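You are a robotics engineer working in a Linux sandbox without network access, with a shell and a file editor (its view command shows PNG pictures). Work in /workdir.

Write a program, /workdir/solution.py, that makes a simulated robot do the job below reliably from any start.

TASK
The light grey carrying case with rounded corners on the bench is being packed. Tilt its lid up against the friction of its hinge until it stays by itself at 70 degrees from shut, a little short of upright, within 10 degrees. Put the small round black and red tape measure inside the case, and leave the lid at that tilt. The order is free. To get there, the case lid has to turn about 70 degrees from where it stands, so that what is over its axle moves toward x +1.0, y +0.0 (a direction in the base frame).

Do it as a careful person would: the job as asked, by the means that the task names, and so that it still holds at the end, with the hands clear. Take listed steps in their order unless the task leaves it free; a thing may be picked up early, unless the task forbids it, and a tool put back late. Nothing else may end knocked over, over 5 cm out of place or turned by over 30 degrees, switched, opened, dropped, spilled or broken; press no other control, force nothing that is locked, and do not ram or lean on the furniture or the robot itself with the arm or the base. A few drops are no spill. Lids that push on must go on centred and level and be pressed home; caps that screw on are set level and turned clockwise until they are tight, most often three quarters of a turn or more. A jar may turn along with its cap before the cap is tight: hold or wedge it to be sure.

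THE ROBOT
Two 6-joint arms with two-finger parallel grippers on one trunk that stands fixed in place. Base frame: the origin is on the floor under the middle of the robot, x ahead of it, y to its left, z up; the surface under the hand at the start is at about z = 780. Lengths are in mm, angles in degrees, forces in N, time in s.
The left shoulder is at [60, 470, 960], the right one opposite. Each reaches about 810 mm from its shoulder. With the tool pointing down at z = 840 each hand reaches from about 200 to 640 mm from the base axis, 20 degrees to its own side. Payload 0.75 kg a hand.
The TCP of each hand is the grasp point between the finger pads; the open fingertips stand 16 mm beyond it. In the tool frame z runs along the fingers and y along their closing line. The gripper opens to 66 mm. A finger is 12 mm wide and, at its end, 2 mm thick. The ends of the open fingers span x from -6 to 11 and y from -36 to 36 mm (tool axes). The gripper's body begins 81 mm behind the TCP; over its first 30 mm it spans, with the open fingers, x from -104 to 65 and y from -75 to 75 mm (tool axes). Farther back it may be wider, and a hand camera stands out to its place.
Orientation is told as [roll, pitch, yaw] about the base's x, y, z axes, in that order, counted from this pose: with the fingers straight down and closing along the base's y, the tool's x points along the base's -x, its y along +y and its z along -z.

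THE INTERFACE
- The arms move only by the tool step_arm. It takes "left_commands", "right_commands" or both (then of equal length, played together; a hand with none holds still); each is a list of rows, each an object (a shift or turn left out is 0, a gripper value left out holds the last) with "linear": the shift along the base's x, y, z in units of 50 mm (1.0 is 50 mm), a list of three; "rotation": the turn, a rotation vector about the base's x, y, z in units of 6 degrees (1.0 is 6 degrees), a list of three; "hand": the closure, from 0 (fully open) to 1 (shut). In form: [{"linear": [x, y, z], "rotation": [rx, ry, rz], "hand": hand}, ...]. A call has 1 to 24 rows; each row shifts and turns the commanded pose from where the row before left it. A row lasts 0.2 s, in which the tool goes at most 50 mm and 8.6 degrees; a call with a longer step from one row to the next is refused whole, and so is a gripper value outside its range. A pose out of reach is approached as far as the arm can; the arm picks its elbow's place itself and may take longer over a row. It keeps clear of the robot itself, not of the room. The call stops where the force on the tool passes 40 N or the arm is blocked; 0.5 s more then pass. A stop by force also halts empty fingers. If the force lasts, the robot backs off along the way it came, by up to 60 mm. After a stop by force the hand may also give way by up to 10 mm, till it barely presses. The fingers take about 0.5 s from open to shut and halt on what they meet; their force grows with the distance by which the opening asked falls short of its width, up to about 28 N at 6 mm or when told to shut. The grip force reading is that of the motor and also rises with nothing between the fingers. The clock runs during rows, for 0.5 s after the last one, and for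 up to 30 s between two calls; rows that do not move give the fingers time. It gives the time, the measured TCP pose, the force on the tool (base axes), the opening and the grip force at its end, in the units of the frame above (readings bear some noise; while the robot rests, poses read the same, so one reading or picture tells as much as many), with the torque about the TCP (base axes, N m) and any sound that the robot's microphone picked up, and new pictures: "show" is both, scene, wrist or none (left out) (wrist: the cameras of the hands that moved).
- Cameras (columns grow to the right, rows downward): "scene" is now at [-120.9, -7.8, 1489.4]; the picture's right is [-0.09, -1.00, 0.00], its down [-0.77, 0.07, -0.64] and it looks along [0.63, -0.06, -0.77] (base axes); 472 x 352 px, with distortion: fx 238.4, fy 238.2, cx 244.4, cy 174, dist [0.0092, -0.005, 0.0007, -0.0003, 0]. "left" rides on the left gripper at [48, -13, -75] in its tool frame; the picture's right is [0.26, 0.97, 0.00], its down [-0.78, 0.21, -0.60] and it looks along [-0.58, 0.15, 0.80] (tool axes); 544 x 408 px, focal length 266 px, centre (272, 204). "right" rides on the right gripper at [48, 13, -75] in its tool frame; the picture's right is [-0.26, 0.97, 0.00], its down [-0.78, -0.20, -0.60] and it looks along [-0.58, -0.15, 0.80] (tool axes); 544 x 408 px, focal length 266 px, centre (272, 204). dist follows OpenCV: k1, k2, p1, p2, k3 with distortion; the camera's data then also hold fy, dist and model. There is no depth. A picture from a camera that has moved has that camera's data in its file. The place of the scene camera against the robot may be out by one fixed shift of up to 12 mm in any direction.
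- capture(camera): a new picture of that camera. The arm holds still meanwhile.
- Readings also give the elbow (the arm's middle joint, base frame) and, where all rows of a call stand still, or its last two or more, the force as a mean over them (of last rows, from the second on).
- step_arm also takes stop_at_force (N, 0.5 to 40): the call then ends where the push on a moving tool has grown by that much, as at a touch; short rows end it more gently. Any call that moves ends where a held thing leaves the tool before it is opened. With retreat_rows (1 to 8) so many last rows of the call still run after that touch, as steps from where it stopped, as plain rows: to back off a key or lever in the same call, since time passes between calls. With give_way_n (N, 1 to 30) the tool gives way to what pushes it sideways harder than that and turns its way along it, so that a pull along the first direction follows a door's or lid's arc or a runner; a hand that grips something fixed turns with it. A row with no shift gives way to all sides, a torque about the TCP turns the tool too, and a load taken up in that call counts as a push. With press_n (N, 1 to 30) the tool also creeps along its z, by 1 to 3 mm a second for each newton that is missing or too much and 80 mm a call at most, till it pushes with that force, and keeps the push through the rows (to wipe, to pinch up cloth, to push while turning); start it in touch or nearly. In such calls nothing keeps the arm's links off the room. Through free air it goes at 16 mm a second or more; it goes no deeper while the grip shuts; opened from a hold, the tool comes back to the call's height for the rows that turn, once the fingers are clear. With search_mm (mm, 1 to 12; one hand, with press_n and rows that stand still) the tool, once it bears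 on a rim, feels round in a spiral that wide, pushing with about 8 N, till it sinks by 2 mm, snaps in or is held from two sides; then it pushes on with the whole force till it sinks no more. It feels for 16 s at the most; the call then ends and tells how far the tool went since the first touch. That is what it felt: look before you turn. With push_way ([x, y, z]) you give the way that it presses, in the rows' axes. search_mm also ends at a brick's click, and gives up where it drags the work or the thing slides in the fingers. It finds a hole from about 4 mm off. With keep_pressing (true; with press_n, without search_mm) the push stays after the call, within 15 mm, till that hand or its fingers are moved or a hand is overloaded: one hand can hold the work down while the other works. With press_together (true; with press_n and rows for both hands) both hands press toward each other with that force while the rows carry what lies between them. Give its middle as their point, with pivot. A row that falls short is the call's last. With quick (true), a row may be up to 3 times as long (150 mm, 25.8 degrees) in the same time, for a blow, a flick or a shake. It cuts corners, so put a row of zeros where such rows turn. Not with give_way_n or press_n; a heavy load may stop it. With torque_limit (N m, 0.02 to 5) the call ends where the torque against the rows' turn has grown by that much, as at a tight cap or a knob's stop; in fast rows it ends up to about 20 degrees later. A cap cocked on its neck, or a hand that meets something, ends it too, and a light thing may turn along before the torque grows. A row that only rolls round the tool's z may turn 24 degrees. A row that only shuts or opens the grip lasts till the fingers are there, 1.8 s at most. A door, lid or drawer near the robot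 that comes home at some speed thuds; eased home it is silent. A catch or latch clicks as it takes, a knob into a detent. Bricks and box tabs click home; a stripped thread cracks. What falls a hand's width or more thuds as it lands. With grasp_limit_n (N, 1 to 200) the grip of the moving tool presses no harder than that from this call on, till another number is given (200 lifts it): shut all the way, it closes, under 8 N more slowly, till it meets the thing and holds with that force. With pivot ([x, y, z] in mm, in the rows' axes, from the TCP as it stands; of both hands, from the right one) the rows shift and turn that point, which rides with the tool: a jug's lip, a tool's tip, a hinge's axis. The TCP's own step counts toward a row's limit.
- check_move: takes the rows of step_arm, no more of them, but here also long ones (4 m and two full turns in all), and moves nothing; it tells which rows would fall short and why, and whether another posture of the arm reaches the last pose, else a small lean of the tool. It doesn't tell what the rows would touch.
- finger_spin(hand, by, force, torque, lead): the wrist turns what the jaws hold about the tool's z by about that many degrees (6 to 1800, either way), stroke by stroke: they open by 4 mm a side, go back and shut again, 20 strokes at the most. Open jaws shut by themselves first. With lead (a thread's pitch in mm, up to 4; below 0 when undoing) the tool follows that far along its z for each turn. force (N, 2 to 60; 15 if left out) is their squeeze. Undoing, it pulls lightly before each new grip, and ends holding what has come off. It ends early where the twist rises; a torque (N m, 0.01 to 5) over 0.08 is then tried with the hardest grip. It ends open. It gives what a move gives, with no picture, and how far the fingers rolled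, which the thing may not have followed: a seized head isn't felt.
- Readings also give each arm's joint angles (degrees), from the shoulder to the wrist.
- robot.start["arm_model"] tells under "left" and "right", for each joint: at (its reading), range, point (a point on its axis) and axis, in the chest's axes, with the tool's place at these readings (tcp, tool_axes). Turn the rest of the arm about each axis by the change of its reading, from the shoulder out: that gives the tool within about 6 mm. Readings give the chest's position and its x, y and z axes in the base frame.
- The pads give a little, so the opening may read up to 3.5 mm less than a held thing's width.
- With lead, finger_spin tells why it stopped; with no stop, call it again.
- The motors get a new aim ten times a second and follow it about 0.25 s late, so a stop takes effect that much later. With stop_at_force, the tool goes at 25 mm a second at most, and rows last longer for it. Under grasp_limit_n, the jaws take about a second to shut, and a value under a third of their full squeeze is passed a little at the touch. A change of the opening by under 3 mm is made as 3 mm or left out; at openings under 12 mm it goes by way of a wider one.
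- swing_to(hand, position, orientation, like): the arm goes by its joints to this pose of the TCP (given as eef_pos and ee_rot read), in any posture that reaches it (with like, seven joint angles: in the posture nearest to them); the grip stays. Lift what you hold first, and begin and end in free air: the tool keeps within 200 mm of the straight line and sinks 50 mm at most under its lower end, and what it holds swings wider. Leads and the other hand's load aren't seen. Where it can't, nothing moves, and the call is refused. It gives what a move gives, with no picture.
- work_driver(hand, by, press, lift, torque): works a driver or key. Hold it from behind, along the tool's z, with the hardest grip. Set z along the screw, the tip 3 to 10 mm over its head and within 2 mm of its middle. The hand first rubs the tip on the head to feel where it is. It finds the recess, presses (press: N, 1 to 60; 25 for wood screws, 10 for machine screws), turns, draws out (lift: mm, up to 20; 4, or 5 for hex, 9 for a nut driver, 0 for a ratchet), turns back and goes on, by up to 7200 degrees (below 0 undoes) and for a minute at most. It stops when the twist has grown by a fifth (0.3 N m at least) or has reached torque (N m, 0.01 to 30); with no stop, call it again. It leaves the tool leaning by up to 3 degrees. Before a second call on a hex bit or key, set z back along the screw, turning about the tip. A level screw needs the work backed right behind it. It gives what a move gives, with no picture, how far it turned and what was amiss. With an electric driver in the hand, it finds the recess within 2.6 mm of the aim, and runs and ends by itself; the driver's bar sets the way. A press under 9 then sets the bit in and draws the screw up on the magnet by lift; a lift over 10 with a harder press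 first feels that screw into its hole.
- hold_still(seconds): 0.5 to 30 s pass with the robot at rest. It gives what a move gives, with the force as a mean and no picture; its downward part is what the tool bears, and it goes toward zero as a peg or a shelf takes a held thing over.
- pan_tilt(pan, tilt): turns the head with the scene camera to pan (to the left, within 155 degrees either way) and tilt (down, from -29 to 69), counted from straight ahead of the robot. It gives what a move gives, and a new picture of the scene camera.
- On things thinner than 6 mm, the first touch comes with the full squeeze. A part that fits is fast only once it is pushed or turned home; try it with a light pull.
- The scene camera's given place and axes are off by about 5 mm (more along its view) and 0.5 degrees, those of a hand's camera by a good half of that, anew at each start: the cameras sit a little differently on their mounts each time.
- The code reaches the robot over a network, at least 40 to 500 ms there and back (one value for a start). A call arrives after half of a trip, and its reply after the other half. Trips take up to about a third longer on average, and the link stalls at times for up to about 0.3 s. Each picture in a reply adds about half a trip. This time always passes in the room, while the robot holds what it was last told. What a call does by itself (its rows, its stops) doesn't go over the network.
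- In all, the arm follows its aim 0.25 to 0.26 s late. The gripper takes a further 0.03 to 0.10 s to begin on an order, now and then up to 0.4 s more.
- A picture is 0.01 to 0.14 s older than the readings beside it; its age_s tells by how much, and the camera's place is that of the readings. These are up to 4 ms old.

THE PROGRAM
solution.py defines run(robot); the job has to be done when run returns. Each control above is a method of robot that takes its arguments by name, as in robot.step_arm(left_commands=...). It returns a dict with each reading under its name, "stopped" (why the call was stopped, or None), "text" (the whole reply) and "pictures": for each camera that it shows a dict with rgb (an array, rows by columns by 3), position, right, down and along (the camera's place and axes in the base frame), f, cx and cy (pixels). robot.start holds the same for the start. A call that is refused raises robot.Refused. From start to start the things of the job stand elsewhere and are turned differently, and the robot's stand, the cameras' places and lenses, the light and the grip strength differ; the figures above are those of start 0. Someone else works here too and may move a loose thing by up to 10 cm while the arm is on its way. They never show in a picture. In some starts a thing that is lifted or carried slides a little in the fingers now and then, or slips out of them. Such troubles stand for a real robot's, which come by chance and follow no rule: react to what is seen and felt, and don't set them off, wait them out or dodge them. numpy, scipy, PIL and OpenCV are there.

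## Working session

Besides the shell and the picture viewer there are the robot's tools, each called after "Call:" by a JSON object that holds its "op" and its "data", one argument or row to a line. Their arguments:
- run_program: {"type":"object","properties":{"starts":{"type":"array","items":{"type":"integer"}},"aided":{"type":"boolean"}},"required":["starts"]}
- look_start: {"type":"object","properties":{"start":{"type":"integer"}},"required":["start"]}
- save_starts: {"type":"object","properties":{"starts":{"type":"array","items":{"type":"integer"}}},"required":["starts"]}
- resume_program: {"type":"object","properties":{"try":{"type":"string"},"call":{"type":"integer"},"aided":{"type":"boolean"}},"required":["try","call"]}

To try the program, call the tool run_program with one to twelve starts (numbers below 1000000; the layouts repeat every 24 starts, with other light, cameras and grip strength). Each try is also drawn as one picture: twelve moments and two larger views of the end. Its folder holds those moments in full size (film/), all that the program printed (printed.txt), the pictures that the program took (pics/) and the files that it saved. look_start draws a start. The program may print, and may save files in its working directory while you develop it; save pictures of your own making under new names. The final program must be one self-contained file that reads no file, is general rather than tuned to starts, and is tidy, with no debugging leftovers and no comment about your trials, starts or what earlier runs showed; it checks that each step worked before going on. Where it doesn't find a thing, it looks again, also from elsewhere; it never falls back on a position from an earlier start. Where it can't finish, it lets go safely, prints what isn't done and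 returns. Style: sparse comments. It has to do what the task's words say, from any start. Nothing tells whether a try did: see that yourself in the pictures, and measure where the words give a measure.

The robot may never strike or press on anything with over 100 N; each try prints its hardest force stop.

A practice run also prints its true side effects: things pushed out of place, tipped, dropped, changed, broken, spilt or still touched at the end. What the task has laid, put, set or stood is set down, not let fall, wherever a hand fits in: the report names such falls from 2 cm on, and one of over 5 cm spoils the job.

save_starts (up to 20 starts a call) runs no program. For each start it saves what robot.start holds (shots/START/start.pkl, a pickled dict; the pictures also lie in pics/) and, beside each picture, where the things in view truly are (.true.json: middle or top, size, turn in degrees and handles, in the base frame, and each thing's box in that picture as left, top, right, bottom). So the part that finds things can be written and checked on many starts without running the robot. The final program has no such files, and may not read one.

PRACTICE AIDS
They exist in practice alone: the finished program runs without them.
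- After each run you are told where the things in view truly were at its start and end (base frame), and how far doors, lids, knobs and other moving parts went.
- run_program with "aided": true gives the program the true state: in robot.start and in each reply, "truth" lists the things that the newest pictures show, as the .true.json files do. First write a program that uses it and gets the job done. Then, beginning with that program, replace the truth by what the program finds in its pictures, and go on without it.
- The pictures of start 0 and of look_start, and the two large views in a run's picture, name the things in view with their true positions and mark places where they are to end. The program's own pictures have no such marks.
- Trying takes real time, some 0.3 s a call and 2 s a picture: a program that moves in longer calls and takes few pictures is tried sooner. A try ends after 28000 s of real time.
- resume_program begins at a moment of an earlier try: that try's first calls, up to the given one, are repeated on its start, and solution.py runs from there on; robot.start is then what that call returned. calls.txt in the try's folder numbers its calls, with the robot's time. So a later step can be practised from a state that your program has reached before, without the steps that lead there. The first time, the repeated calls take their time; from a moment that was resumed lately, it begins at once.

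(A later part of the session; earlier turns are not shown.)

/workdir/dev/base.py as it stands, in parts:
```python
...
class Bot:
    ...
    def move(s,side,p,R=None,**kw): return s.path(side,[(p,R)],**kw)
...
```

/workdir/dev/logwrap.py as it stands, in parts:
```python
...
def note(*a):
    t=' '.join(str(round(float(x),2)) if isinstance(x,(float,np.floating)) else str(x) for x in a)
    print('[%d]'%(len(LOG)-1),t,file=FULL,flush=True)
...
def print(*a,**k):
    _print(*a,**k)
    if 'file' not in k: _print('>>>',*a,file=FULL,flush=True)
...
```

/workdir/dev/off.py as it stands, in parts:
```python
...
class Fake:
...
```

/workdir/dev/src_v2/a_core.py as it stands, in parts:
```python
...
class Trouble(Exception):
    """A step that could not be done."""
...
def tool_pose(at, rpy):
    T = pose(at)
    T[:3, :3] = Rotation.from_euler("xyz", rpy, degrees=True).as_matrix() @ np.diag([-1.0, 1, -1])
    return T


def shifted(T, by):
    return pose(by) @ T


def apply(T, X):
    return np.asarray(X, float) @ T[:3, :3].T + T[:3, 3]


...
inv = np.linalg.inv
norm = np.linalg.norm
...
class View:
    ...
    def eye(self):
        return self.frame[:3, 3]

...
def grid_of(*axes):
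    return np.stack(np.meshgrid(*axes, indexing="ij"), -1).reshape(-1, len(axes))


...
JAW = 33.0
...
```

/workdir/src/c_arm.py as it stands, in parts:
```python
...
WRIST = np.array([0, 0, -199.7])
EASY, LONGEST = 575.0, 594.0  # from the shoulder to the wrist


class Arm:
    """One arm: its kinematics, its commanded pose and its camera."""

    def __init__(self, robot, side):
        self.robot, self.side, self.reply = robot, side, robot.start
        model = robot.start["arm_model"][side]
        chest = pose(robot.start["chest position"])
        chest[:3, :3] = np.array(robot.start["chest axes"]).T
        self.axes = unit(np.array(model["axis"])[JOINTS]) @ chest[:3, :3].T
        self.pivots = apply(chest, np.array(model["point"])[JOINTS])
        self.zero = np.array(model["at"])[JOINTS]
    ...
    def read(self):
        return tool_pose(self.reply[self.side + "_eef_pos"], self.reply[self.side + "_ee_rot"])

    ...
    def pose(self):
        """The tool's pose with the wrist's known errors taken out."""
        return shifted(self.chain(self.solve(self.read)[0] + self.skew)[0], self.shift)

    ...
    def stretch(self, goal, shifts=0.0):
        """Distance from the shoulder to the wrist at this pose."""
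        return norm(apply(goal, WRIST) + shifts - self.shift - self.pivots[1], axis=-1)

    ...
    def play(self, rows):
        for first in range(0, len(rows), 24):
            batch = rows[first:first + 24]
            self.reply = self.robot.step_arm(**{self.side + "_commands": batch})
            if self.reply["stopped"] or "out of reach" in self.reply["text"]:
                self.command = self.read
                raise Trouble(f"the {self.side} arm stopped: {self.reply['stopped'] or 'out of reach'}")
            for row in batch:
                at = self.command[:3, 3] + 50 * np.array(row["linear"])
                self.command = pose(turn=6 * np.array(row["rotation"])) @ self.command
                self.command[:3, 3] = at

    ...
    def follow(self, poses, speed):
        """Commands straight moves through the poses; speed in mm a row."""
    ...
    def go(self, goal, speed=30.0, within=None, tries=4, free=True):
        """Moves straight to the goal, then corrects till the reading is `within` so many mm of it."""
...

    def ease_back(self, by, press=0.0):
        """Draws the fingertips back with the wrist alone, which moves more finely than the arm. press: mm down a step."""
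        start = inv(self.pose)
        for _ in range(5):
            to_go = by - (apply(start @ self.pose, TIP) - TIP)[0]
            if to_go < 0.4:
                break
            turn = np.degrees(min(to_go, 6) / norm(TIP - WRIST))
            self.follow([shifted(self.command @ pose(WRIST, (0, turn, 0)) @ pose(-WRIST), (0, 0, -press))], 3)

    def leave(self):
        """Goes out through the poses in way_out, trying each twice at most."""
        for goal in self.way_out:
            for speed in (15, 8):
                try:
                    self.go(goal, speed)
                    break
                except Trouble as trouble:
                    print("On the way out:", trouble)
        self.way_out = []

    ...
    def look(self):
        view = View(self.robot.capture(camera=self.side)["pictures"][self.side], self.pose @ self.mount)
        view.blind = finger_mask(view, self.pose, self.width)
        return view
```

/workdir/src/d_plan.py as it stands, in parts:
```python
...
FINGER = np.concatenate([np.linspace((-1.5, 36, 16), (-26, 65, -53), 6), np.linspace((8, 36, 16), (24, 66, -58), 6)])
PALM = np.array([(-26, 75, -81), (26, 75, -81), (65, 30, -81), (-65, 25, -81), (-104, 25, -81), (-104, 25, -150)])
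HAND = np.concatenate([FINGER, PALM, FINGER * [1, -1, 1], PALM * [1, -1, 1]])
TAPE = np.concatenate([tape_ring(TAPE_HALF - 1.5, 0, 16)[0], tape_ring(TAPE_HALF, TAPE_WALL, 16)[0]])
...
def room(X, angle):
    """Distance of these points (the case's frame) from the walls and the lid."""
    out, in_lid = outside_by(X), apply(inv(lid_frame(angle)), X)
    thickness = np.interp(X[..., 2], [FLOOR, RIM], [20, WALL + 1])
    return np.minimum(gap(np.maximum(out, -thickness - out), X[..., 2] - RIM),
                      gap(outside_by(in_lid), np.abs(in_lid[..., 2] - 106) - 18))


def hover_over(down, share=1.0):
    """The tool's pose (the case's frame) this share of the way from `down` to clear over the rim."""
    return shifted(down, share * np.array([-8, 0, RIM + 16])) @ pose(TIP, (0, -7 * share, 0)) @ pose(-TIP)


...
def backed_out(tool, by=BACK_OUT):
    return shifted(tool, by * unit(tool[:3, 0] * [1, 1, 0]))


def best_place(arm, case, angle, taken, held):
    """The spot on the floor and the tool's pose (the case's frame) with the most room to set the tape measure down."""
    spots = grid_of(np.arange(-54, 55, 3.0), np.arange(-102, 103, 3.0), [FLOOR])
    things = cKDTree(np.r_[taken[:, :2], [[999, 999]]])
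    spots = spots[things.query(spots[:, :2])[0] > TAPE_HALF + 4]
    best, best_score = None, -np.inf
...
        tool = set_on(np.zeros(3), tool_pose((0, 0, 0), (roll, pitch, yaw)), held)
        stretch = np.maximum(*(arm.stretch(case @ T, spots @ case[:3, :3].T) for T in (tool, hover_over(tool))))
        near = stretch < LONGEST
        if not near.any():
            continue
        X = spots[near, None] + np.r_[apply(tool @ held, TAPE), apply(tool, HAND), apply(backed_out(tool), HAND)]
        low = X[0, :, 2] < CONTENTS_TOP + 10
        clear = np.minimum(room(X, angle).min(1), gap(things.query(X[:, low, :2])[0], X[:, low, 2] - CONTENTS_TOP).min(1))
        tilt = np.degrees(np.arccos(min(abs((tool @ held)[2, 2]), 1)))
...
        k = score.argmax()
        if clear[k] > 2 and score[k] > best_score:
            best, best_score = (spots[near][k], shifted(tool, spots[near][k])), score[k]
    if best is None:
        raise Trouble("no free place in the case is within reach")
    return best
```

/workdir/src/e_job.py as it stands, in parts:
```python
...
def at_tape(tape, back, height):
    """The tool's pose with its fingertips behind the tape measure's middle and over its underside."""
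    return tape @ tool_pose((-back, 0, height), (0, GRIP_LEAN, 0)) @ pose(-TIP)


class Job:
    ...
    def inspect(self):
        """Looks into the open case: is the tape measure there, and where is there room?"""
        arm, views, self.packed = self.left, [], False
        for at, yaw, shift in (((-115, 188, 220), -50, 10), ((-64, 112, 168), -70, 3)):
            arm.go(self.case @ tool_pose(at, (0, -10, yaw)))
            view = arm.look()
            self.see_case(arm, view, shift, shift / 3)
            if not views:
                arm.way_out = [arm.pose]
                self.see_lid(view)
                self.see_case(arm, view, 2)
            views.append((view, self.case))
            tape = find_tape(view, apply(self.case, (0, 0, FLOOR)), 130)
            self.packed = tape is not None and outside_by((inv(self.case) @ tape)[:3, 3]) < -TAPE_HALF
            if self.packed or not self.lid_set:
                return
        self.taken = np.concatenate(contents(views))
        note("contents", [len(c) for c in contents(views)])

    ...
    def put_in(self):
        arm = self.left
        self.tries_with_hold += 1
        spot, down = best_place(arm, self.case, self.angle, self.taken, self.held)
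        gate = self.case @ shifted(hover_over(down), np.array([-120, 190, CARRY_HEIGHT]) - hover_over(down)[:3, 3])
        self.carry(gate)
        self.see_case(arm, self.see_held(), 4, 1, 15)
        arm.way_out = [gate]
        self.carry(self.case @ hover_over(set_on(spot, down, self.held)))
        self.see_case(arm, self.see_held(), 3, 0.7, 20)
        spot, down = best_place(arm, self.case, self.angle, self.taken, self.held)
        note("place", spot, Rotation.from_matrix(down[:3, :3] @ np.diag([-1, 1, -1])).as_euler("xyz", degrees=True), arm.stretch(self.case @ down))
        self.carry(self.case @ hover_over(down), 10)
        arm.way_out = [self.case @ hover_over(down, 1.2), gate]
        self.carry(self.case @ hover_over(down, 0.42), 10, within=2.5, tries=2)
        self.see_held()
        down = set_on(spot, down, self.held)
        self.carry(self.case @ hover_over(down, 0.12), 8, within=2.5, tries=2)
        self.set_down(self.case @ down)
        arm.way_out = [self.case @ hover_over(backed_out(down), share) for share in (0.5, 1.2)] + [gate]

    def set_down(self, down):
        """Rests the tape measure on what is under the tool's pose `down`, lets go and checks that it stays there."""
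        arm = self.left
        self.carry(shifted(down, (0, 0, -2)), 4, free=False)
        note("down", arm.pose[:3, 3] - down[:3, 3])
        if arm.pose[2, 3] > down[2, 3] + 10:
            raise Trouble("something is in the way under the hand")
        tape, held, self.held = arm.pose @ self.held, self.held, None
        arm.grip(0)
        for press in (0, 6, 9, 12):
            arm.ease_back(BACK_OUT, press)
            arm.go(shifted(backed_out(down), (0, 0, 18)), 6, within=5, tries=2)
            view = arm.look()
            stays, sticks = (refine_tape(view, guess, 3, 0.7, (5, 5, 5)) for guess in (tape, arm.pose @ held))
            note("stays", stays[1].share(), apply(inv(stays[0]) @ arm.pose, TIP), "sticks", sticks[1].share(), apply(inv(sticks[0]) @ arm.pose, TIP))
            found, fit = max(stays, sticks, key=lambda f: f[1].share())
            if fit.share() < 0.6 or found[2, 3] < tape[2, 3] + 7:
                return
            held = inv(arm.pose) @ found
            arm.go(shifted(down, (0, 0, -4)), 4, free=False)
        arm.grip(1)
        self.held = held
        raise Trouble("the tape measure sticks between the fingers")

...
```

```bash
cd /workdir; for s in 16 18; do echo == $s; sed -n '/spot/,$p' runs/017_start$s/full.txt | sed 's/\[.stopped.*//; s/None//g' | cut -c1-135 | grep -v "survey\| lid \[" | sed -n '8,$p' | head -$((s==16?52:105)); done
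```

```text
== 16
[41]     t 109.3 l [333.1, 147.3, 807.1] [3.1, -5.9, -22.4] F [1.9, -2.7, 5.7] w 66.1 0.0 q [52, 26, 105, -8, 45, 36]  
[42] tape [362.7 134.7 777.9] tip [-34.4   0.7  10.9] [-0.1  0.1 -0. ] 0.92
[43]     t 112.3 l [343.4, 142.8, 807.9] [3.3, -5.9, -22.0] F [-10.0, 11.1, 0.9] w 66.1 0.0 q [52, 27, 103, -8, 47, 35]  
[44]     t 113.6 l [344.3, 141.8, 808.3] [3.2, -6.0, -22.4] F [-4.8, 4.2, 1.4] w 66.1 0.3 q [52, 27, 102, -8, 47, 34]  
[45] tape [362.2 134.6 777.7] tip [-21.3   0.3  12.3] [-0.1 -0.1 -0.3] 0.99
[46]     t 116.5 l [353.6, 137.3, 808.0] [3.3, -5.8, -22.3] F [-12.8, 12.9, 3.6] w 66.1 0.2 q [51, 29, 100, -8, 48, 34]  
[46]    TRUE tape measure [360.0, 125.0, 795.0] 159.0 0 
[47] tape [364.9 133.  777.8] tip [-14.1   0.1  11.8] [-0.   0.2 -0.4] 0.95
[48]     t 118.9 l [353.9, 137.1, 808.1] [3.3, -5.4, -22.4] F [-10.8, 11.6, 1.8] w 66.1 0.1 q [51, 29, 99, -7, 49, 33]  
[48]    TRUE tape measure [360.0, 124.0, 795.0] 159.0 0 
[49]     t 120.3 l [353.9, 137.1, 807.2] [3.2, -4.9, -22.1] F [-8.9, 10.5, 1.9] w 66.1 0.0 q [51, 29, 99, -7, 49, 33]  
[50]     t 121.8 l [352.6, 137.3, 807.0] [3.1, -4.6, -22.1] F [-6.7, 6.8, 0.7] w 66.1 0.1 q [51, 29, 99, -6, 49, 33]  
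[51]     t 123.2 l [352.3, 137.5, 806.9] [2.9, -4.3, -22.1] F [-4.0, 3.9, 0.2] w 66.1 0.0 q [51, 29, 99, -6, 49, 33]  
[52]     t 125.3 l [352.5, 137.8, 806.8] [3.0, -4.3, -22.1] F [-4.5, 4.9, 2.9] w 63.8 33.0 q [51, 29, 99, -6, 49, 33]  
[53]     t 127.3 l [352.4, 138.1, 822.7] [3.2, -3.8, -22.0] F [-2.2, 1.7, -11.0] w 63.8 32.9 q [51, 28, 98, -6, 52, 32]  
[53]    TRUE tape measure [360.0, 125.0, 812.0] 159.0 0 
[54] tape [365.  133.2 793.2] tip [-16.    0.   10.9] [-0.2  1.7 -0.4] 0.93
[55]     t 130.8 l [352.6, 138.8, 927.8] [3.3, -4.0, -21.7] F [-1.7, 0.3, -10.5] w 63.8 32.7 q [51, 19, 91, -5, 69, 31]  
[55]    TRUE tape measure [359.0, 125.0, 917.0] 159.0 0 
[56]     t 136.0 l [384.2, 105.3, 919.6] [-3.3, -28.7, -91.3] F [-13.4, 9.3, -2.4] w 63.8 32.8 q [39, 20, 95, 31, 54, -70]  
[56]    TRUE tape measure [385.0, 84.0, 920.0] 90.0 25 
[57]    TRUE tape measure [386.0, 84.0, 920.0] 90.0 25 
[57] tape [390.   86.1 903.5] tip [-15.5  -0.2  10.5] [-0.3  1.4  0.1] 0.95
[57] case [503.1 -83.6 776. ] [-0.1  0.2  0.1] 0.8 251 [ 2.3 -3.5 -1.2]
[58]     t 139.7 l [467.6, -0.8, 910.2] [-2.0, -27.0, -90.6] F [-21.7, 21.9, -5.2] w 63.8 32.5 q [42, 49, 46, 23, 70, -54]  
[58]    TRUE tape measure [466.0, -22.0, 911.0] 90.0 25 
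[59] tape [469.9 -22.7 895.1] tip [-15.8  -0.   10.9] [-0.1  1.7 -0. ] 0.89
[59] case [502.9 -83.8 776.8] [-0. -0.  0.] 0.59 179 [ 2.1 -3.6 -1.2]
[59] place [-27.  63.   6.] [ -0. -24. -90.] 586.41
[60]     t 143.7 l [467.0, -2.1, 914.2] [-2.0, -27.2, -91.2] F [-2.9, 3.5, -3.4] w 63.8 32.8 q [42, 49, 45, 23, 70, -54]  
[60]    TRUE tape measure [465.0, -24.0, 915.0] 89.0 25 
[61]     t 146.6 l [470.4, -3.9, 853.2] [-1.9, -23.3, -91.0] F [-21.8, 20.7, -0.8] w 63.8 33.3 q [43, 55, 44, 20, 67, -54]  
[61]    TRUE tape measure [469.0, -25.0, 852.0] 89.0 21 
[62] tape [472.7 -24.6 835.9] tip [-15.6  -0.1  10.6] [-0.2  1.6 -0.1] 0.88
[63]     t 149.6 l [473.8, -2.9, 823.5] [-2.2, -21.1, -91.0] F [-23.0, 22.8, -0.3] w 63.8 33.5 q [44, 59, 42, 18, 68, -53]  
[63]    TRUE tape measure [472.0, -24.0, 822.0] 89.0 19 
[64]     t 151.6 l [476.0, -2.0, 814.3] [-2.0, -20.2, -90.8] F [-26.1, 26.9, 6.3] w 63.8 33.1 q [44, 60, 40, 17, 68, -53]  
[64]    TRUE tape measure [473.0, -23.0, 812.0] 90.0 18 
[64] down [0.8 1.9 2.6]
[65]     t 152.9 l [477.6, -1.9, 814.2] [-1.9, -20.1, -90.5] F [-8.2, 6.6, 0.0] w 66.1 0.1 q [44, 61, 40, 17, 68, -52] stopped in row 2
[65]    TRUE tape measure [474.0, -25.0, 801.0] 89.0 0 
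[65]    TRUE grey carrying case [490.0, -88.0, 824.0] -1.0 0 
>>> Trouble: the left arm stopped: stopped in row 2 (left hand): the force on the tool passed its limit at 40 N (the readings are from 
[66]     t 156.3 l [472.1, -6.6, 949.8] [-0.6, -29.6, -91.4] F [0.3, -1.4, -7.5] w 66.1 0.0 q [42, 48, 41, 23, 73, -53]  ['stops so far
[66]    TRUE tape measure [476.0, -26.0, 801.0] 90.0 0 
[67]     t 159.5 l [395.6, 95.6, 955.9] [0.9, -30.9, -92.8] F [14.2, -12.1, 0.8] w 66.1 0.1 q [39, 18, 91, 30, 54, -68]  ['stops so far
[68]     t 163.5 l [302.4, 390.6, 1172.2] [3.4, 0.3, -14.2] F [-0.3, -0.9, -9.0] w 66.1 0.1 q [21, -16, 85, -4, 112, 5]  ['stops so far
[70]     t 178.7 l [404.0, 111.9, 1011.5] [1.4, -8.0, -50.0] F [-11.9, 13.1, -5.5] w 66.1 0.0 q [46, 22, 69, -1, 81, -3]  ['stops so fa
[71] case [501.6 -81.6 778.8] [-0.   0.8 -0.2] 0.74 574 [ 2.1 -3.6 -1.2]
[71] lid 70.5 [0.53, 0.53, 0.58, 0.63, 0.74, 0.81, 0.72, 0.57, 0.62]
[71] case [508.4 -81.7 777.3] [ 0.2 -0.6  0.4] 0.81 579 [ 1.5 -4.1 -1. ]
[72]     t 184.2 l [405.5, 112.4, 1017.0] [2.3, -8.8, -49.7] F [8.0, -7.7, -0.9] w 66.1 0.0 q [47, 22, 69, -2, 81, -3]  ['stops so far:
== 18
[41]     t 92.8 l [419.2, 146.5, 811.0] [0.6, -10.3, -82.9] F [-13.1, 11.8, 1.7] w 66.1 0.2 q [39, 32, 93, 9, 47, -49]  
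[42] tape [418.5 125.5 781.9] tip [-21.3   0.5  12.2] [ 0.3 -0.2  0.3] 0.8
[43]     t 94.8 l [420.0, 135.6, 811.4] [0.5, -10.2, -83.2] F [-12.8, 12.9, 2.6] w 66.1 0.1 q [40, 34, 90, 9, 48, -48]  
[43]    TRUE tape measure [421.0, 123.0, 796.0] -87.0 1 
[44] tape [419.7 123.1 782.4] tip [-13.1  -0.7  12. ] [-0.2 -0.5  1.9] 0.81
[45]     t 96.3 l [420.1, 135.3, 811.2] [0.5, -10.2, -83.2] F [-2.9, 4.4, 3.9] w 66.1 0.0 q [40, 34, 90, 9, 48, -48]  
[46]     t 97.4 l [419.5, 136.5, 810.9] [0.4, -9.6, -83.1] F [-5.9, 6.8, 1.8] w 66.1 0.1 q [40, 34, 90, 8, 49, -48]  
[47]     t 98.5 l [418.8, 137.9, 810.6] [0.3, -9.1, -83.0] F [-12.8, 12.3, 1.9] w 66.1 0.0 q [40, 34, 90, 8, 49, -47]  
[48]     t 100.1 l [418.6, 137.2, 810.5] [0.3, -9.1, -83.1] F [-4.3, 6.5, 4.2] w 63.2 31.3 q [40, 34, 90, 8, 49, -47]  
[48]    TRUE tape measure [420.0, 122.0, 796.0] -87.0 1 
[49]     t 102.0 l [417.5, 137.7, 826.4] [-0.1, -8.7, -83.1] F [-2.2, 1.6, -10.0] w 63.2 31.8 q [40, 32, 89, 8, 52, -47]  
[49]    TRUE tape measure [419.0, 123.0, 812.0] -87.0 1 
[50] tape [417.3 122.9 797.7] tip [-16.   -0.8  11.6] [0.2 0.7 2.1] 0.85
[51]     t 105.0 l [417.4, 136.0, 935.5] [0.3, -9.2, -83.4] F [-2.4, 1.7, -1.4] w 0.0 22.6 q [41, 24, 81, 6, 68, -45] stopped in row 7 
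[51]    TRUE tape measure [424.0, 132.0, 796.0] -84.0 1 
>>> Trouble: the left arm stopped: stopped in row 7 (left hand): the held thing left the tool; the commanded pose is now the measured o
[52]     t 106.5 l [416.1, 152.7, 957.2] [0.2, -11.0, -84.4] F [14.6, -12.2, 0.2] w 0.0 22.7 q [38, 20, 84, 8, 69, -48]  
[53]     t 108.3 l [415.8, 153.4, 957.2] [0.1, -11.0, -84.4] F [10.3, -9.9, -1.7] w 65.9 0.0 q [38, 20, 84, 8, 69, -48]  
[54]     t 111.7 l [305.3, 397.4, 1162.3] [-1.0, -1.3, -14.3] F [0.4, -1.6, -8.5] w 65.9 0.0 q [16, -17, 88, 1, 108, 2]  
[56]     t 125.4 l [398.0, 95.2, 1006.5] [-3.3, -11.8, -47.9] F [-12.8, 13.3, -4.8] w 65.9 0.0 q [47, 21, 72, 4, 75, -2]  
[57] case [495.8 -92.  780.7] [-0.2  0.2 -0.1] 0.79 514 [-2.4  0.1 -1.2]
[57] lid 71.0 [0.47, 0.54, 0.57, 0.67, 0.8, 0.79, 0.72, 0.6, 0.63]
[57] case [497.  -90.9 780.2] [-0. -0.  0.] 0.79 514 [-2.8  0.1 -1.1]
[58]     t 130.8 l [433.8, 22.5, 948.4] [-2.7, -10.8, -69.2] F [-18.9, 21.8, -6.0] w 65.9 0.0 q [48, 44, 44, 6, 83, -22]  
[59] case [498.1 -90.  781. ] [ 0.  -0.5 -0.3] 0.73 421 [-2.7  0.1 -1.1]
[59] contents [274, 0]
[60]     t 136.9 l [371.2, 192.9, 954.3] [-1.8, -1.1, -43.7] F [12.6, -12.4, 1.9] w 65.9 0.1 q [41, 13, 94, 2, 73, -3]  
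[61] spot [431.3 132.7 780. ] [419.2 129.4 782.2]
[62]     t 141.3 l [419.6, 154.7, 906.8] [-1.6, -11.6, -81.8] F [-11.5, 7.9, 1.5] w 65.9 0.0 q [37, 23, 88, 10, 62, -49]  
[63] tape [421.8 131.7 781.7] tip [-22.9  -0.2 107.8] [-1.1 -1.   0.5] 0.91
[64]     t 143.6 l [417.5, 168.7, 841.5] [-0.5, -10.1, -82.2] F [0.2, -1.7, 4.1] w 65.9 0.0 q [37, 27, 95, 10, 51, -51]  
[65]     t 144.6 l [420.4, 164.9, 844.3] [-0.7, -10.4, -82.1] F [-11.8, 11.5, 0.9] w 65.9 0.0 q [37, 28, 94, 10, 52, -51]  
[66] tape [422.  131.  781.7] tip [-34.1   0.2  45.8] [-0.7  0.3 -0.2] 0.84
[67]     t 146.9 l [420.8, 164.6, 810.8] [-0.3, -10.8, -81.6] F [4.5, -2.8, 5.0] w 65.9 0.0 q [37, 31, 96, 11, 46, -52]  
[68] tape [422.1 131.  781.9] tip [-33.9  -0.5  12.2] [-0.5 -0.3  0.2] 0.83
[69]     t 149.1 l [422.7, 152.5, 810.8] [0.0, -10.7, -81.6] F [-12.3, 11.1, 1.1] w 65.9 0.1 q [38, 32, 93, 10, 47, -50]  
[70] tape [422.4 130.8 781.9] tip [-21.8   0.3  12.1] [-0.2 -0.  -0.3] 0.8
[71]     t 151.1 l [424.0, 140.1, 811.0] [0.4, -10.7, -81.7] F [-13.1, 12.2, 0.8] w 66.1 0.8 q [39, 34, 91, 9, 48, -48]  
[71]    TRUE tape measure [425.0, 128.0, 796.0] -86.0 1 
[72] tape [423.5 127.6 782.2] tip [-12.8  -0.7  11.6] [-0.  -0.8  2.7] 0.74
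[73]     t 152.6 l [423.4, 140.6, 810.9] [0.3, -10.1, -81.6] F [-12.7, 11.3, 2.2] w 66.1 0.3 q [40, 34, 91, 9, 48, -48]  
[74]     t 153.7 l [423.4, 140.5, 810.7] [0.3, -10.1, -81.6] F [-7.3, 5.9, 3.4] w 66.1 0.1 q [40, 34, 91, 9, 48, -48]  
[75]     t 154.7 l [423.5, 141.1, 810.4] [0.6, -9.6, -81.7] F [-10.1, 6.8, 2.2] w 65.9 0.1 q [40, 34, 91, 8, 48, -47]  
[76]     t 156.4 l [423.0, 141.4, 810.5] [0.4, -9.5, -81.7] F [-9.4, 8.8, 1.8] w 64.4 31.6 q [40, 34, 91, 8, 49, -47]  
[77]     t 158.2 l [422.9, 142.1, 827.5] [0.2, -9.1, -81.6] F [-1.1, 0.8, -11.3] w 64.4 32.1 q [40, 32, 90, 8, 52, -46]  
[77]    TRUE tape measure [424.0, 129.0, 813.0] -86.0 1 
[78] tape [423.  129.1 799.3] tip [-14.1  -1.   11. ] [0.1 0.3 2.7] 0.85
[79]     t 160.8 l [424.1, 140.6, 929.8] [0.1, -9.1, -82.0] F [-0.5, 1.0, -10.9] w 64.4 31.4 q [40, 24, 81, 6, 68, -44]  
[79]    TRUE tape measure [427.0, 128.0, 916.0] -86.0 1 
[80]     t 166.8 l [378.9, 103.2, 924.8] [-3.1, -21.5, 1.5] F [-8.8, 14.2, -4.4] w 60.7 29.8 q [56, 19, 93, -20, 55, 66]  
[80]    TRUE tape measure [402.0, 100.0, 919.0] -13.0 14 
[81] tape [404.3 100.1 904.6] tip [-19.6  -4.4  11.1] [ 0.6 -2.1 12.3] 0.9
[81] case [496.5 -90.3 779.9] [ 0.1  0.  -0.1] 0.7 204 [-2.4  0.4 -0.8]
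[82]     t 169.7 l [436.6, -23.0, 907.8] [-3.0, -20.3, 0.6] F [-17.6, 27.8, -6.2] w 60.7 30.0 q [58, 52, 39, -16, 76, 60]  
[82]    TRUE tape measure [459.0, -25.0, 901.0] -13.0 13 
[83] tape [462.5 -24.8 887.1] tip [-19.7  -4.4  11.3] [ 0.7 -2.1 12.3] 0.96
[83] case [498.9 -89.  781.2] [ 0.1 -0.1  0. ] 0.66 201 [-2.5  0.4 -0.6]
[83] place [-27.  60.   6.] [  0. -22. -90.] 577.1
[84]     t 177.0 l [470.3, -1.0, 926.2] [-2.0, -32.3, -87.0] F [-19.9, 16.5, -4.7] w 60.7 29.5 q [42, 44, 53, 27, 63, -54]  
[84]    TRUE tape measure [468.0, -25.0, 916.0] -102.0 20 
[85]     t 179.3 l [470.0, -4.5, 864.8] [-1.1, -27.6, -88.6] F [-19.0, 18.0, -2.2] w 60.7 28.6 q [43, 50, 52, 23, 61, -55]  
[85]    TRUE tape measure [468.0, -28.0, 854.0] -103.0 15 
[86] tape [468.2 -31.3 840.7] tip [-19.8  -4.5  11.3] [ 0.5 -2.3 12.5] 0.91
[87]     t 181.8 l [475.1, -5.3, 825.7] [-0.5, -25.0, -88.9] F [-21.0, 20.5, 0.7] w 60.7 29.5 q [43, 55, 50, 21, 59, -54]  
[87]    TRUE tape measure [473.0, -28.0, 814.0] -103.0 13 
[88]     t 182.8 l [477.7, -9.7, 829.7] [-0.3, -25.8, -88.5] F [-11.3, 12.1, 0.9] w 60.7 29.1 q [43, 56, 48, 21, 60, -54]  
[88]    TRUE tape measure [476.0, -33.0, 818.0] -103.0 14 
[89]     t 184.6 l [478.4, -8.5, 825.9] [-0.4, -24.7, -88.6] F [-22.3, 22.3, 6.5] w 60.7 29.8 q [43, 56, 47, 20, 61, -53]  
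[89]    TRUE tape measure [477.0, -31.0, 814.0] -103.0 12 
[89] down [ 4.2 -2.2  6.3]
[90]     t 186.0 l [478.1, -8.5, 825.6] [-0.7, -24.5, -88.6] F [-21.7, 22.1, 4.7] w 66.1 0.1 q [43, 57, 46, 20, 61, -53]  
[90]    TRUE tape measure [477.0, -33.0, 801.0] -103.0 0 
[91]     t 187.2 l [478.0, -4.1, 820.2] [-0.6, -23.1, -88.8] F [-18.5, 17.3, 3.6] w 66.1 0.0 q [43, 57, 46, 19, 62, -52]  
[92]     t 189.3 l [476.9, -3.5, 839.0] [-0.8, -24.6, -88.9] F [21.1, -20.3, -4.0] w 66.1 0.1 q [43, 55, 48, 20, 62, -53]  
[93] stays 0.9 [-24.5  -7.3  32.2] sticks 0.39 [-16.8  -6.9  18.2]
[94]     t 191.3 l [473.2, -0.2, 873.1] [-1.5, -27.5, -88.4] F [22.2, -20.1, -2.7] w 66.1 0.1 q [42, 50, 51, 23, 62, -54]  
[95]     t 193.1 l [465.4, 1.2, 947.7] [-1.9, -32.5, -88.8] F [-3.3, 1.4, -8.2] w 66.1 0.0 q [41, 43, 52, 27, 66, -55]  
[96]     t 197.0 l [380.9, 100.8, 936.7] [-4.0, -22.4, 1.7] F [10.3, -12.9, -1.3] w 66.1 0.1 q [56, 18, 92, -20, 55, 66]  
[97]     t 200.4 l [299.5, 396.8, 1159.1] [-2.6, -1.2, -15.5] F [-0.3, -1.4, -9.3] w 66.1 0.1 q [15, -18, 90, 3, 107, 0]  
[99]     t 213.3 l [390.5, 102.9, 991.2] [-2.4, -9.0, -49.0] F [-12.3, 15.1, -5.1] w 66.1 0.1 q [47, 21, 74, 3, 76, -3]  
[100] case [496.3 -90.6 779.7] [-0.2  0.5  0.5] 0.79 507 [-2.3  0.3 -0.7]
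[100] lid 72.5 [0.63, 0.65, 0.67, 0.69, 0.82, 0.82, 0.73, 0.68, 0.63]
[100] case [496.6 -90.8 779.9] [ 0.2 -0.4 -0.2] 0.81 509 [-2.7  0.1 -1.1]
[101]     t 217.6 l [390.1, 104.5, 993.7] [-1.6, -9.5, -49.3] F [15.8, -15.1, 3.4] w 66.1 0.0 q [47, 21, 75, 2, 75, -3]  
[102]     t 220.8 l [303.1, 396.2, 1158.5] [-2.3, -1.1, -15.1] F [0.0, -0.4, -9.7] w 66.1 0.0 q [15, -18, 89, 2, 107, 1]  
>>> Done: the tape measure is in the case and the lid stands at 72 degrees.
```

View /workdir/runs/017_start18/film.png

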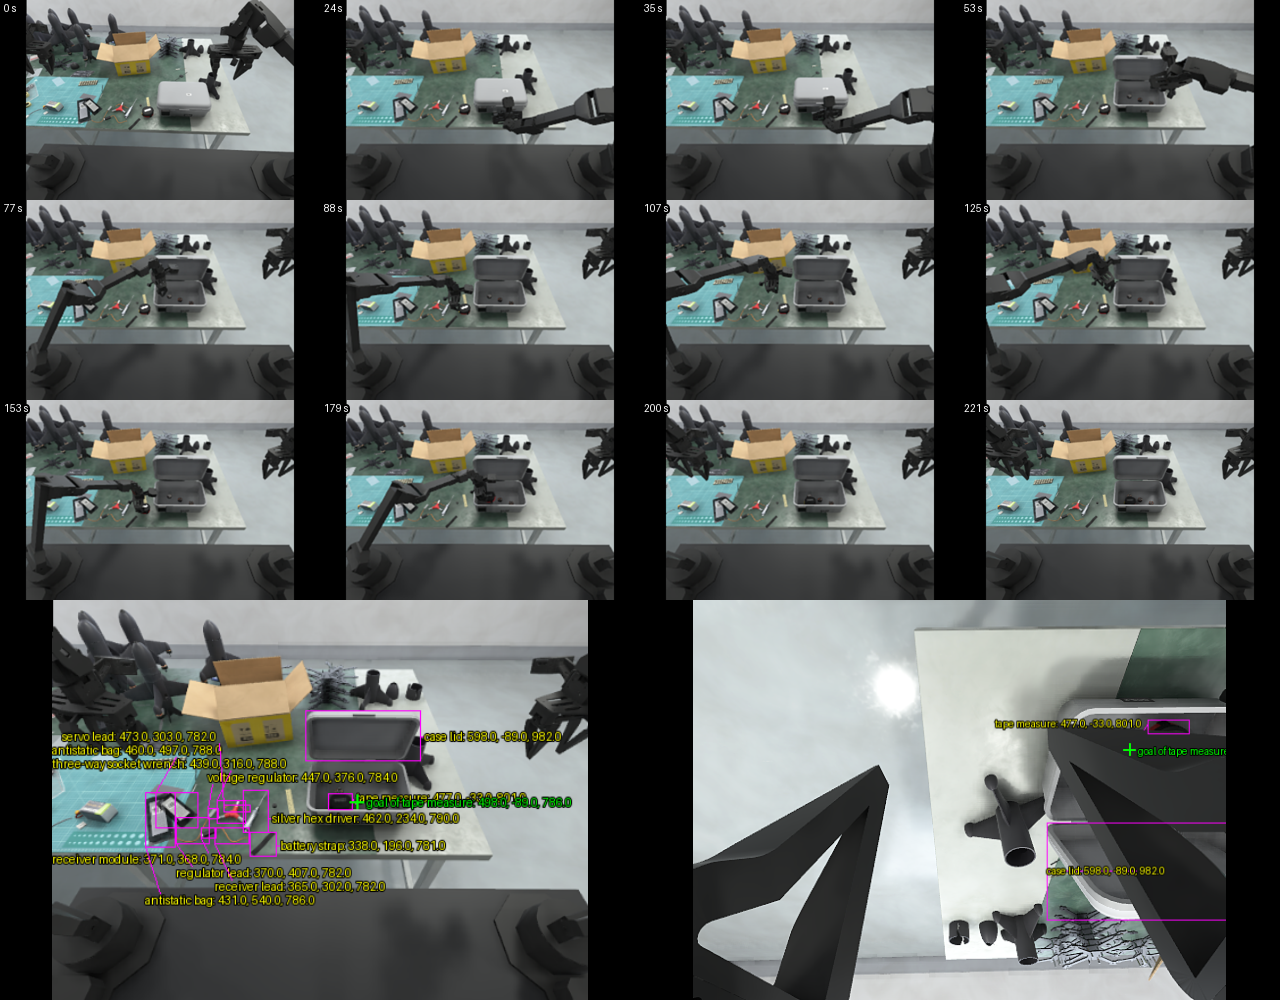

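```bash
cd /workdir; python3 - <<'E'
s=open('src/c_arm.py').read()
s=s.replace('''

class Arm:''','''

class Strain(Trouble):
    """A stop by force with the arm nearly straight, where the joints' friction alone can read that high."""


def again_on_strain(move):
    def guarded(*args, **options):
        try:
            move(*args, **options)
        except Strain:
            move(*args, **options)
    return guarded


class Arm:''')
s=s.replace('''            if self.reply["stopped"] or "out of reach" in self.reply["text"]:
                self.command = self.read
                raise Trouble(f"the {self.side} arm stopped: {self.reply['stopped'] or 'out of reach'}")
''','''            why = self.reply["stopped"] or ("out of reach" if "out of reach" in self.reply["text"] else "")
            if why:
                self.command = self.read
                kind = Strain if "force" in why and self.stretch(self.pose) > EASY - 15 else Trouble
                raise kind(f"the {self.side} arm: {why}")
''')
for m in('go','ease_back','grip'):
    s=s.replace(f"    def {m}(",f"    @again_on_strain\n    def {m}(")
s=s.replace("EASY, LONGEST = 575.0, 594.0","EASY, LONGEST = 574.0, 594.0")
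open('src/c_arm.py','w').write(s)

s=open('src/d_plan.py').read()
s=s.replace("PALM = np.array([(-26, 75, -81), (26, 75, -81), (65, 30, -81), (-65, 25, -81), (-104, 25, -81), (-104, 25, -150)])",
"""PALM = np.array([(-26, 75, -81), (26, 75, -81), (36, 25, -78), (46, 25, -74), (56, 25, -76), (65, 30, -81),
                 (-65, 25, -81), (-104, 25, -81), (-104, 25, -150)])""")
s=s.replace('''def best_place(arm, case, angle, taken, held):
    """The spot on the floor and the tool's pose (the case's frame) with the most room to set the tape measure down."""
''','''def best_place(arm, case, angle, taken, held, yaws=range(-90, 21, 10)):
    """The spot on the floor and the tool's pose (the case's frame) with the most room to set the tape measure down."""
''')
s=s.replace('''    best, best_score = None, -np.inf
    for roll, pitch, yaw in grid_of((-3, 0), np.arange(-24, 1, 2), np.arange(-90, 21, 10)):
''','''    # Jaws that lean sideways by more than their play allows jam on it as it settles.
    rolls = np.linspace(0, -np.clip(4 * (2 * JAW - 0.7 - arm.width), 0, 6), 3)
    best, best_score = None, -np.inf
    for roll, pitch, yaw in grid_of(rolls, np.arange(-24, 1, 2), yaws):
''')
s=s.replace("np.r_[apply(tool @ held, TAPE), apply(tool, HAND), apply(backed_out(tool), HAND)]","np.r_[apply(tool @ held, TAPE), apply(tool, HAND), apply(backed_out(tool), HAND),\n                                      apply(hover_over(tool), PALM)]")
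s=s.replace("HAND = np.concatenate([FINGER, PALM, FINGER * [1, -1, 1], PALM * [1, -1, 1]])","PALM = np.concatenate([PALM, PALM * [1, -1, 1]])\nHAND = np.concatenate([FINGER, FINGER * [1, -1, 1], PALM])")
s=s.replace("""        score = np.minimum(clear, 12 + 0.3 * (clear - 12)) - 0.2 * np.maximum(stretch[near] - EASY, 0) - 0.15 * tilt - 0.5 * abs(roll)
""","""        score = np.minimum(clear, 10 + 0.3 * (clear - 10)) - 0.2 * np.maximum(stretch[near] - EASY, 0) - 0.15 * tilt + 0.2 * roll
""")
s=s.replace("(spots[near][k], shifted(tool, spots[near][k])), score[k]","(spots[near][k], shifted(tool, spots[near][k]), yaw), score[k]")
s=s.replace('"""The spot on the floor and the tool\'s pose (the case\'s frame) with the most','"""The spot on the floor, the tool\'s pose (the case\'s frame) and its yaw with the most')
open('src/d_plan.py','w').write(s)

s=open('src/e_job.py').read()
s=s.replace("""        spot, down = best_place(arm, self.case, self.angle, self.taken, self.held)
        gate""","""        spot, down, yaw = best_place(arm, self.case, self.angle, self.taken, self.held)
        gate""")
s=s.replace("""        spot, down = best_place(arm, self.case, self.angle, self.taken, self.held)
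        note""","""        spot, down, _ = best_place(arm, self.case, self.angle, self.taken, self.held, yaw + np.array([-10, 0, 10]))
        note""")
s=s.replace("""        note("down", arm.pose[:3, 3] - down[:3, 3])
        if arm.pose""","""        note("down", arm.pose[:3, 3] - down[:3, 3])
        if arm.pose[2, 3] > down[2, 3] + 3:
            arm.sink(min(arm.pose[2, 3] - down[2, 3], 10))
            note("down", arm.pose[:3, 3] - down[:3, 3])
        if arm.pose""")
s=s.replace("""            arm.go(self.case @ tool_pose(at, (0, -10, yaw)))
            view = arm.look()
""","""            arm.way_out = [arm.pose] if views else []
            arm.go(self.case @ tool_pose(at, (0, -10, yaw)))
            view = arm.look()
""")
s=s.replace("""                arm.way_out = [arm.pose]
                self.see_lid""","""                self.see_lid""")
open('src/e_job.py','w').write(s)
s=open('src/c_arm.py').read()
s=s.replace('''    def leave(self):''','''    @again_on_strain
    def sink(self, by):
        self.follow([shifted(self.command, (0, 0, -by))], 3)

    def leave(self):''')
open('src/c_arm.py','w').write(s)
E
cat > dev/t31.py <<'E'
exec(open('/workdir/dev/off.py').read())
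import time
arm=Arm(Fake(0),'left')
cells=grid_of(np.arange(-90,91,3.),np.arange(-138,139,3.))
taken=np.concatenate([cells[norm(cells-m,axis=1)<17] for m in((0,-10),(31,60),(-32,-79))])
for c in((498,-38),(498,-88),(503,-92),(549,-37),(555,-40)):
  for w,e in((64.4,14.3),(63.6,16),(60.7,19.6)):
    arm.reply={**arm.reply,'left_width':w};held=inv(at_tape(np.eye(4),e,11.3))
    case=pose((*c,780),(0,0,-1));t=time.time()
    spot,down,yaw=best_place(arm,case,70,taken,held)
    X=np.r_[apply(down@held,TAPE),apply(down,HAND),apply(backed_out(down),HAND),apply(hover_over(down),PALM)]
    r=room(X,70)
    print(c,w,spot,Rotation.from_matrix(down[:3,:3]@np.diag([-1,1,-1])).as_euler('xyz',degrees=True),round(arm.stretch(case@down)),round(arm.stretch(case@hover_over(down))),'room',r.min().round(1),X[r.argmin()],round(time.time()-t,1))
E
python3 dev/t31.py
```

```text
(498, -38) 64.4 [-33.  69.   6.] [ 0. -8.  0.] 572 569 room 12.5 [-102.1   94.   100.5] 6.7
(498, -38) 63.6 [-33.  66.   6.] [ 0. -8.  0.] 573 570 room 12.5 [-103.8   91.   100.5] 6.9
(498, -38) 60.7 [-33.  63.   6.] [ 0. -8.  0.] 573 570 room 11.3 [-89.4 129.   87.7] 6.9
(498, -88) 64.4 [-33.  66.   6.] [ -3.6 -12.    0. ] 594 591 room 8.4 [-87.9 136.5  83.4] 3.9
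(498, -88) 63.6 [-33.  63.   6.] [ -6. -10.   0.] 593 590 room 9.0 [-86.9 136.5  82.5] 4.2
(498, -88) 60.7 [-27.  63.   6.] [ -6. -12.   0.] 590 587 room 8.3 [-106.3   97.4   96.3] 4.5
(503, -92) 64.4 [-24.  78.   6.] [  0. -16. -90.] 592 585 room 5.9 [-90.  138.2  85.2] 3.3
(503, -92) 63.6 [-27.  72.   6.] [  0. -16. -90.] 593 586 room 5.9 [-93.  133.9  85. ] 3.5
(503, -92) 60.7 [-24.  72.   6.] [  0. -16. -90.] 593 586 room 5.8 [  1.  157.1  93.8] 3.8
(549, -37) 64.4 [-33.  66.   6.] [ -3.6 -10.    0. ] 593 587 room 9.9 [-85.7 136.5  84.3] 4.3
(549, -37) 63.6 [-33.  60.   6.] [ -6. -10.   0.] 589 584 room 10.6 [-106.1   94.3   98.6] 4.5
(549, -37) 60.7 [-30.  60.   6.] [ -6. -10.   0.] 589 583 room 10.4 [-106.7   94.4   98.4] 4.8
(555, -40) 64.4 [-33.  66.   6.] [ -3.6 -12.    0. ] 594 588 room 8.4 [-87.9 136.5  83.4] 3.7
(555, -40) 63.6 [-30.  63.   6.] [ -6. -12.   0.] 590 584 room 8.6 [-105.7   97.3   96.6] 3.8
(555, -40) 60.7 [-30.  60.   6.] [ -6. -12.   0.] 590 584 room 8.3 [-109.3   94.4   96.3] 4.2
```

```bash
cd /workdir; python3 - <<'E'
s=open('src/d_plan.py').read()
s=s.replace("(36, 25, -78), (46, 25, -74), (56, 25, -76)","(36, 25, -80), (46, 25, -77), (56, 25, -79)")
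s=s.replace("yaws=range(-90, 21, 10)","yaws=range(-90, 1, 15)").replace("- 0.2 * np.maximum(stretch","- 0.3 * np.maximum(stretch").replace("+ 0.2 * roll","+ 0.15 * roll")
open('src/d_plan.py','w').write(s)
s=open('src/e_job.py').read()
s=s.replace("np.array([-10, 0, 10])","np.array([-7, 0, 7])")
open('src/e_job.py','w').write(s)
E
python3 dev/t31.py; ./build.sh
```

```text
(498, -38) 64.4 [-33.  66.   6.] [ 0. -8.  0.] 574 571 room 14.8 [-84.1 132.   87.7] 3.4
(498, -38) 63.6 [-33.  66.   6.] [ 0. -8.  0.] 573 570 room 13.5 [-85.8 132.   87.7] 3.4
(498, -38) 60.7 [-33.  63.   6.] [ 0. -8.  0.] 573 570 room 11.3 [-89.4 129.   87.7] 3.5
(498, -88) 64.4 [-30.  63.   6.] [ -3.6 -14.    0. ] 594 591 room 10.1 [-107.6   93.8   98.1] 2.1
(498, -88) 63.6 [-30.  60.   6.] [ -6. -14.  -0.] 588 585 room 9.6 [-108.9   94.7   97.6] 2.2
(498, -88) 60.7 [-30.  57.   6.] [ -6. -12.   0.] 593 590 room 9.9 [-89.6 130.5  81.1] 2.5
(503, -92) 64.4 [-24.  72.   6.] [ -0. -24. -90.] 577 570 room 3.6 [  1.  162.2  89.6] 2.1
(503, -92) 63.6 [-27.  63.   6.] [ -6. -16.  -0.] 589 586 room 7.6 [-108.5   97.7   95.6] 2.0
(503, -92) 60.7 [-27.  60.   6.] [ -6. -16.  -0.] 589 586 room 7.3 [-112.    94.7   95.1] 2.1
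(549, -37) 64.4 [-30.  63.   6.] [ -3.6 -14.    0. ] 587 581 room 10.1 [-107.6   93.8   98.1] 2.4
(549, -37) 63.6 [-30.  60.   6.] [ -6. -14.  -0.] 581 575 room 9.6 [-108.9   94.7   97.6] 2.4
(549, -37) 60.7 [-27.  60.   6.] [ -6. -16.  -0.] 576 570 room 7.3 [-112.    94.7   95.1] 2.4
(555, -40) 64.4 [-30.  63.   6.] [ -3.6 -14.    0. ] 593 587 room 10.1 [-107.6   93.8   98.1] 2.0
(555, -40) 63.6 [-30.  60.   6.] [ -6. -14.  -0.] 587 581 room 9.6 [-108.9   94.7   97.6] 2.1
(555, -40) 60.7 [-27.  60.   6.] [ -6. -16.  -0.] 582 576 room 7.3 [-112.    94.7   95.1] 2.2
```

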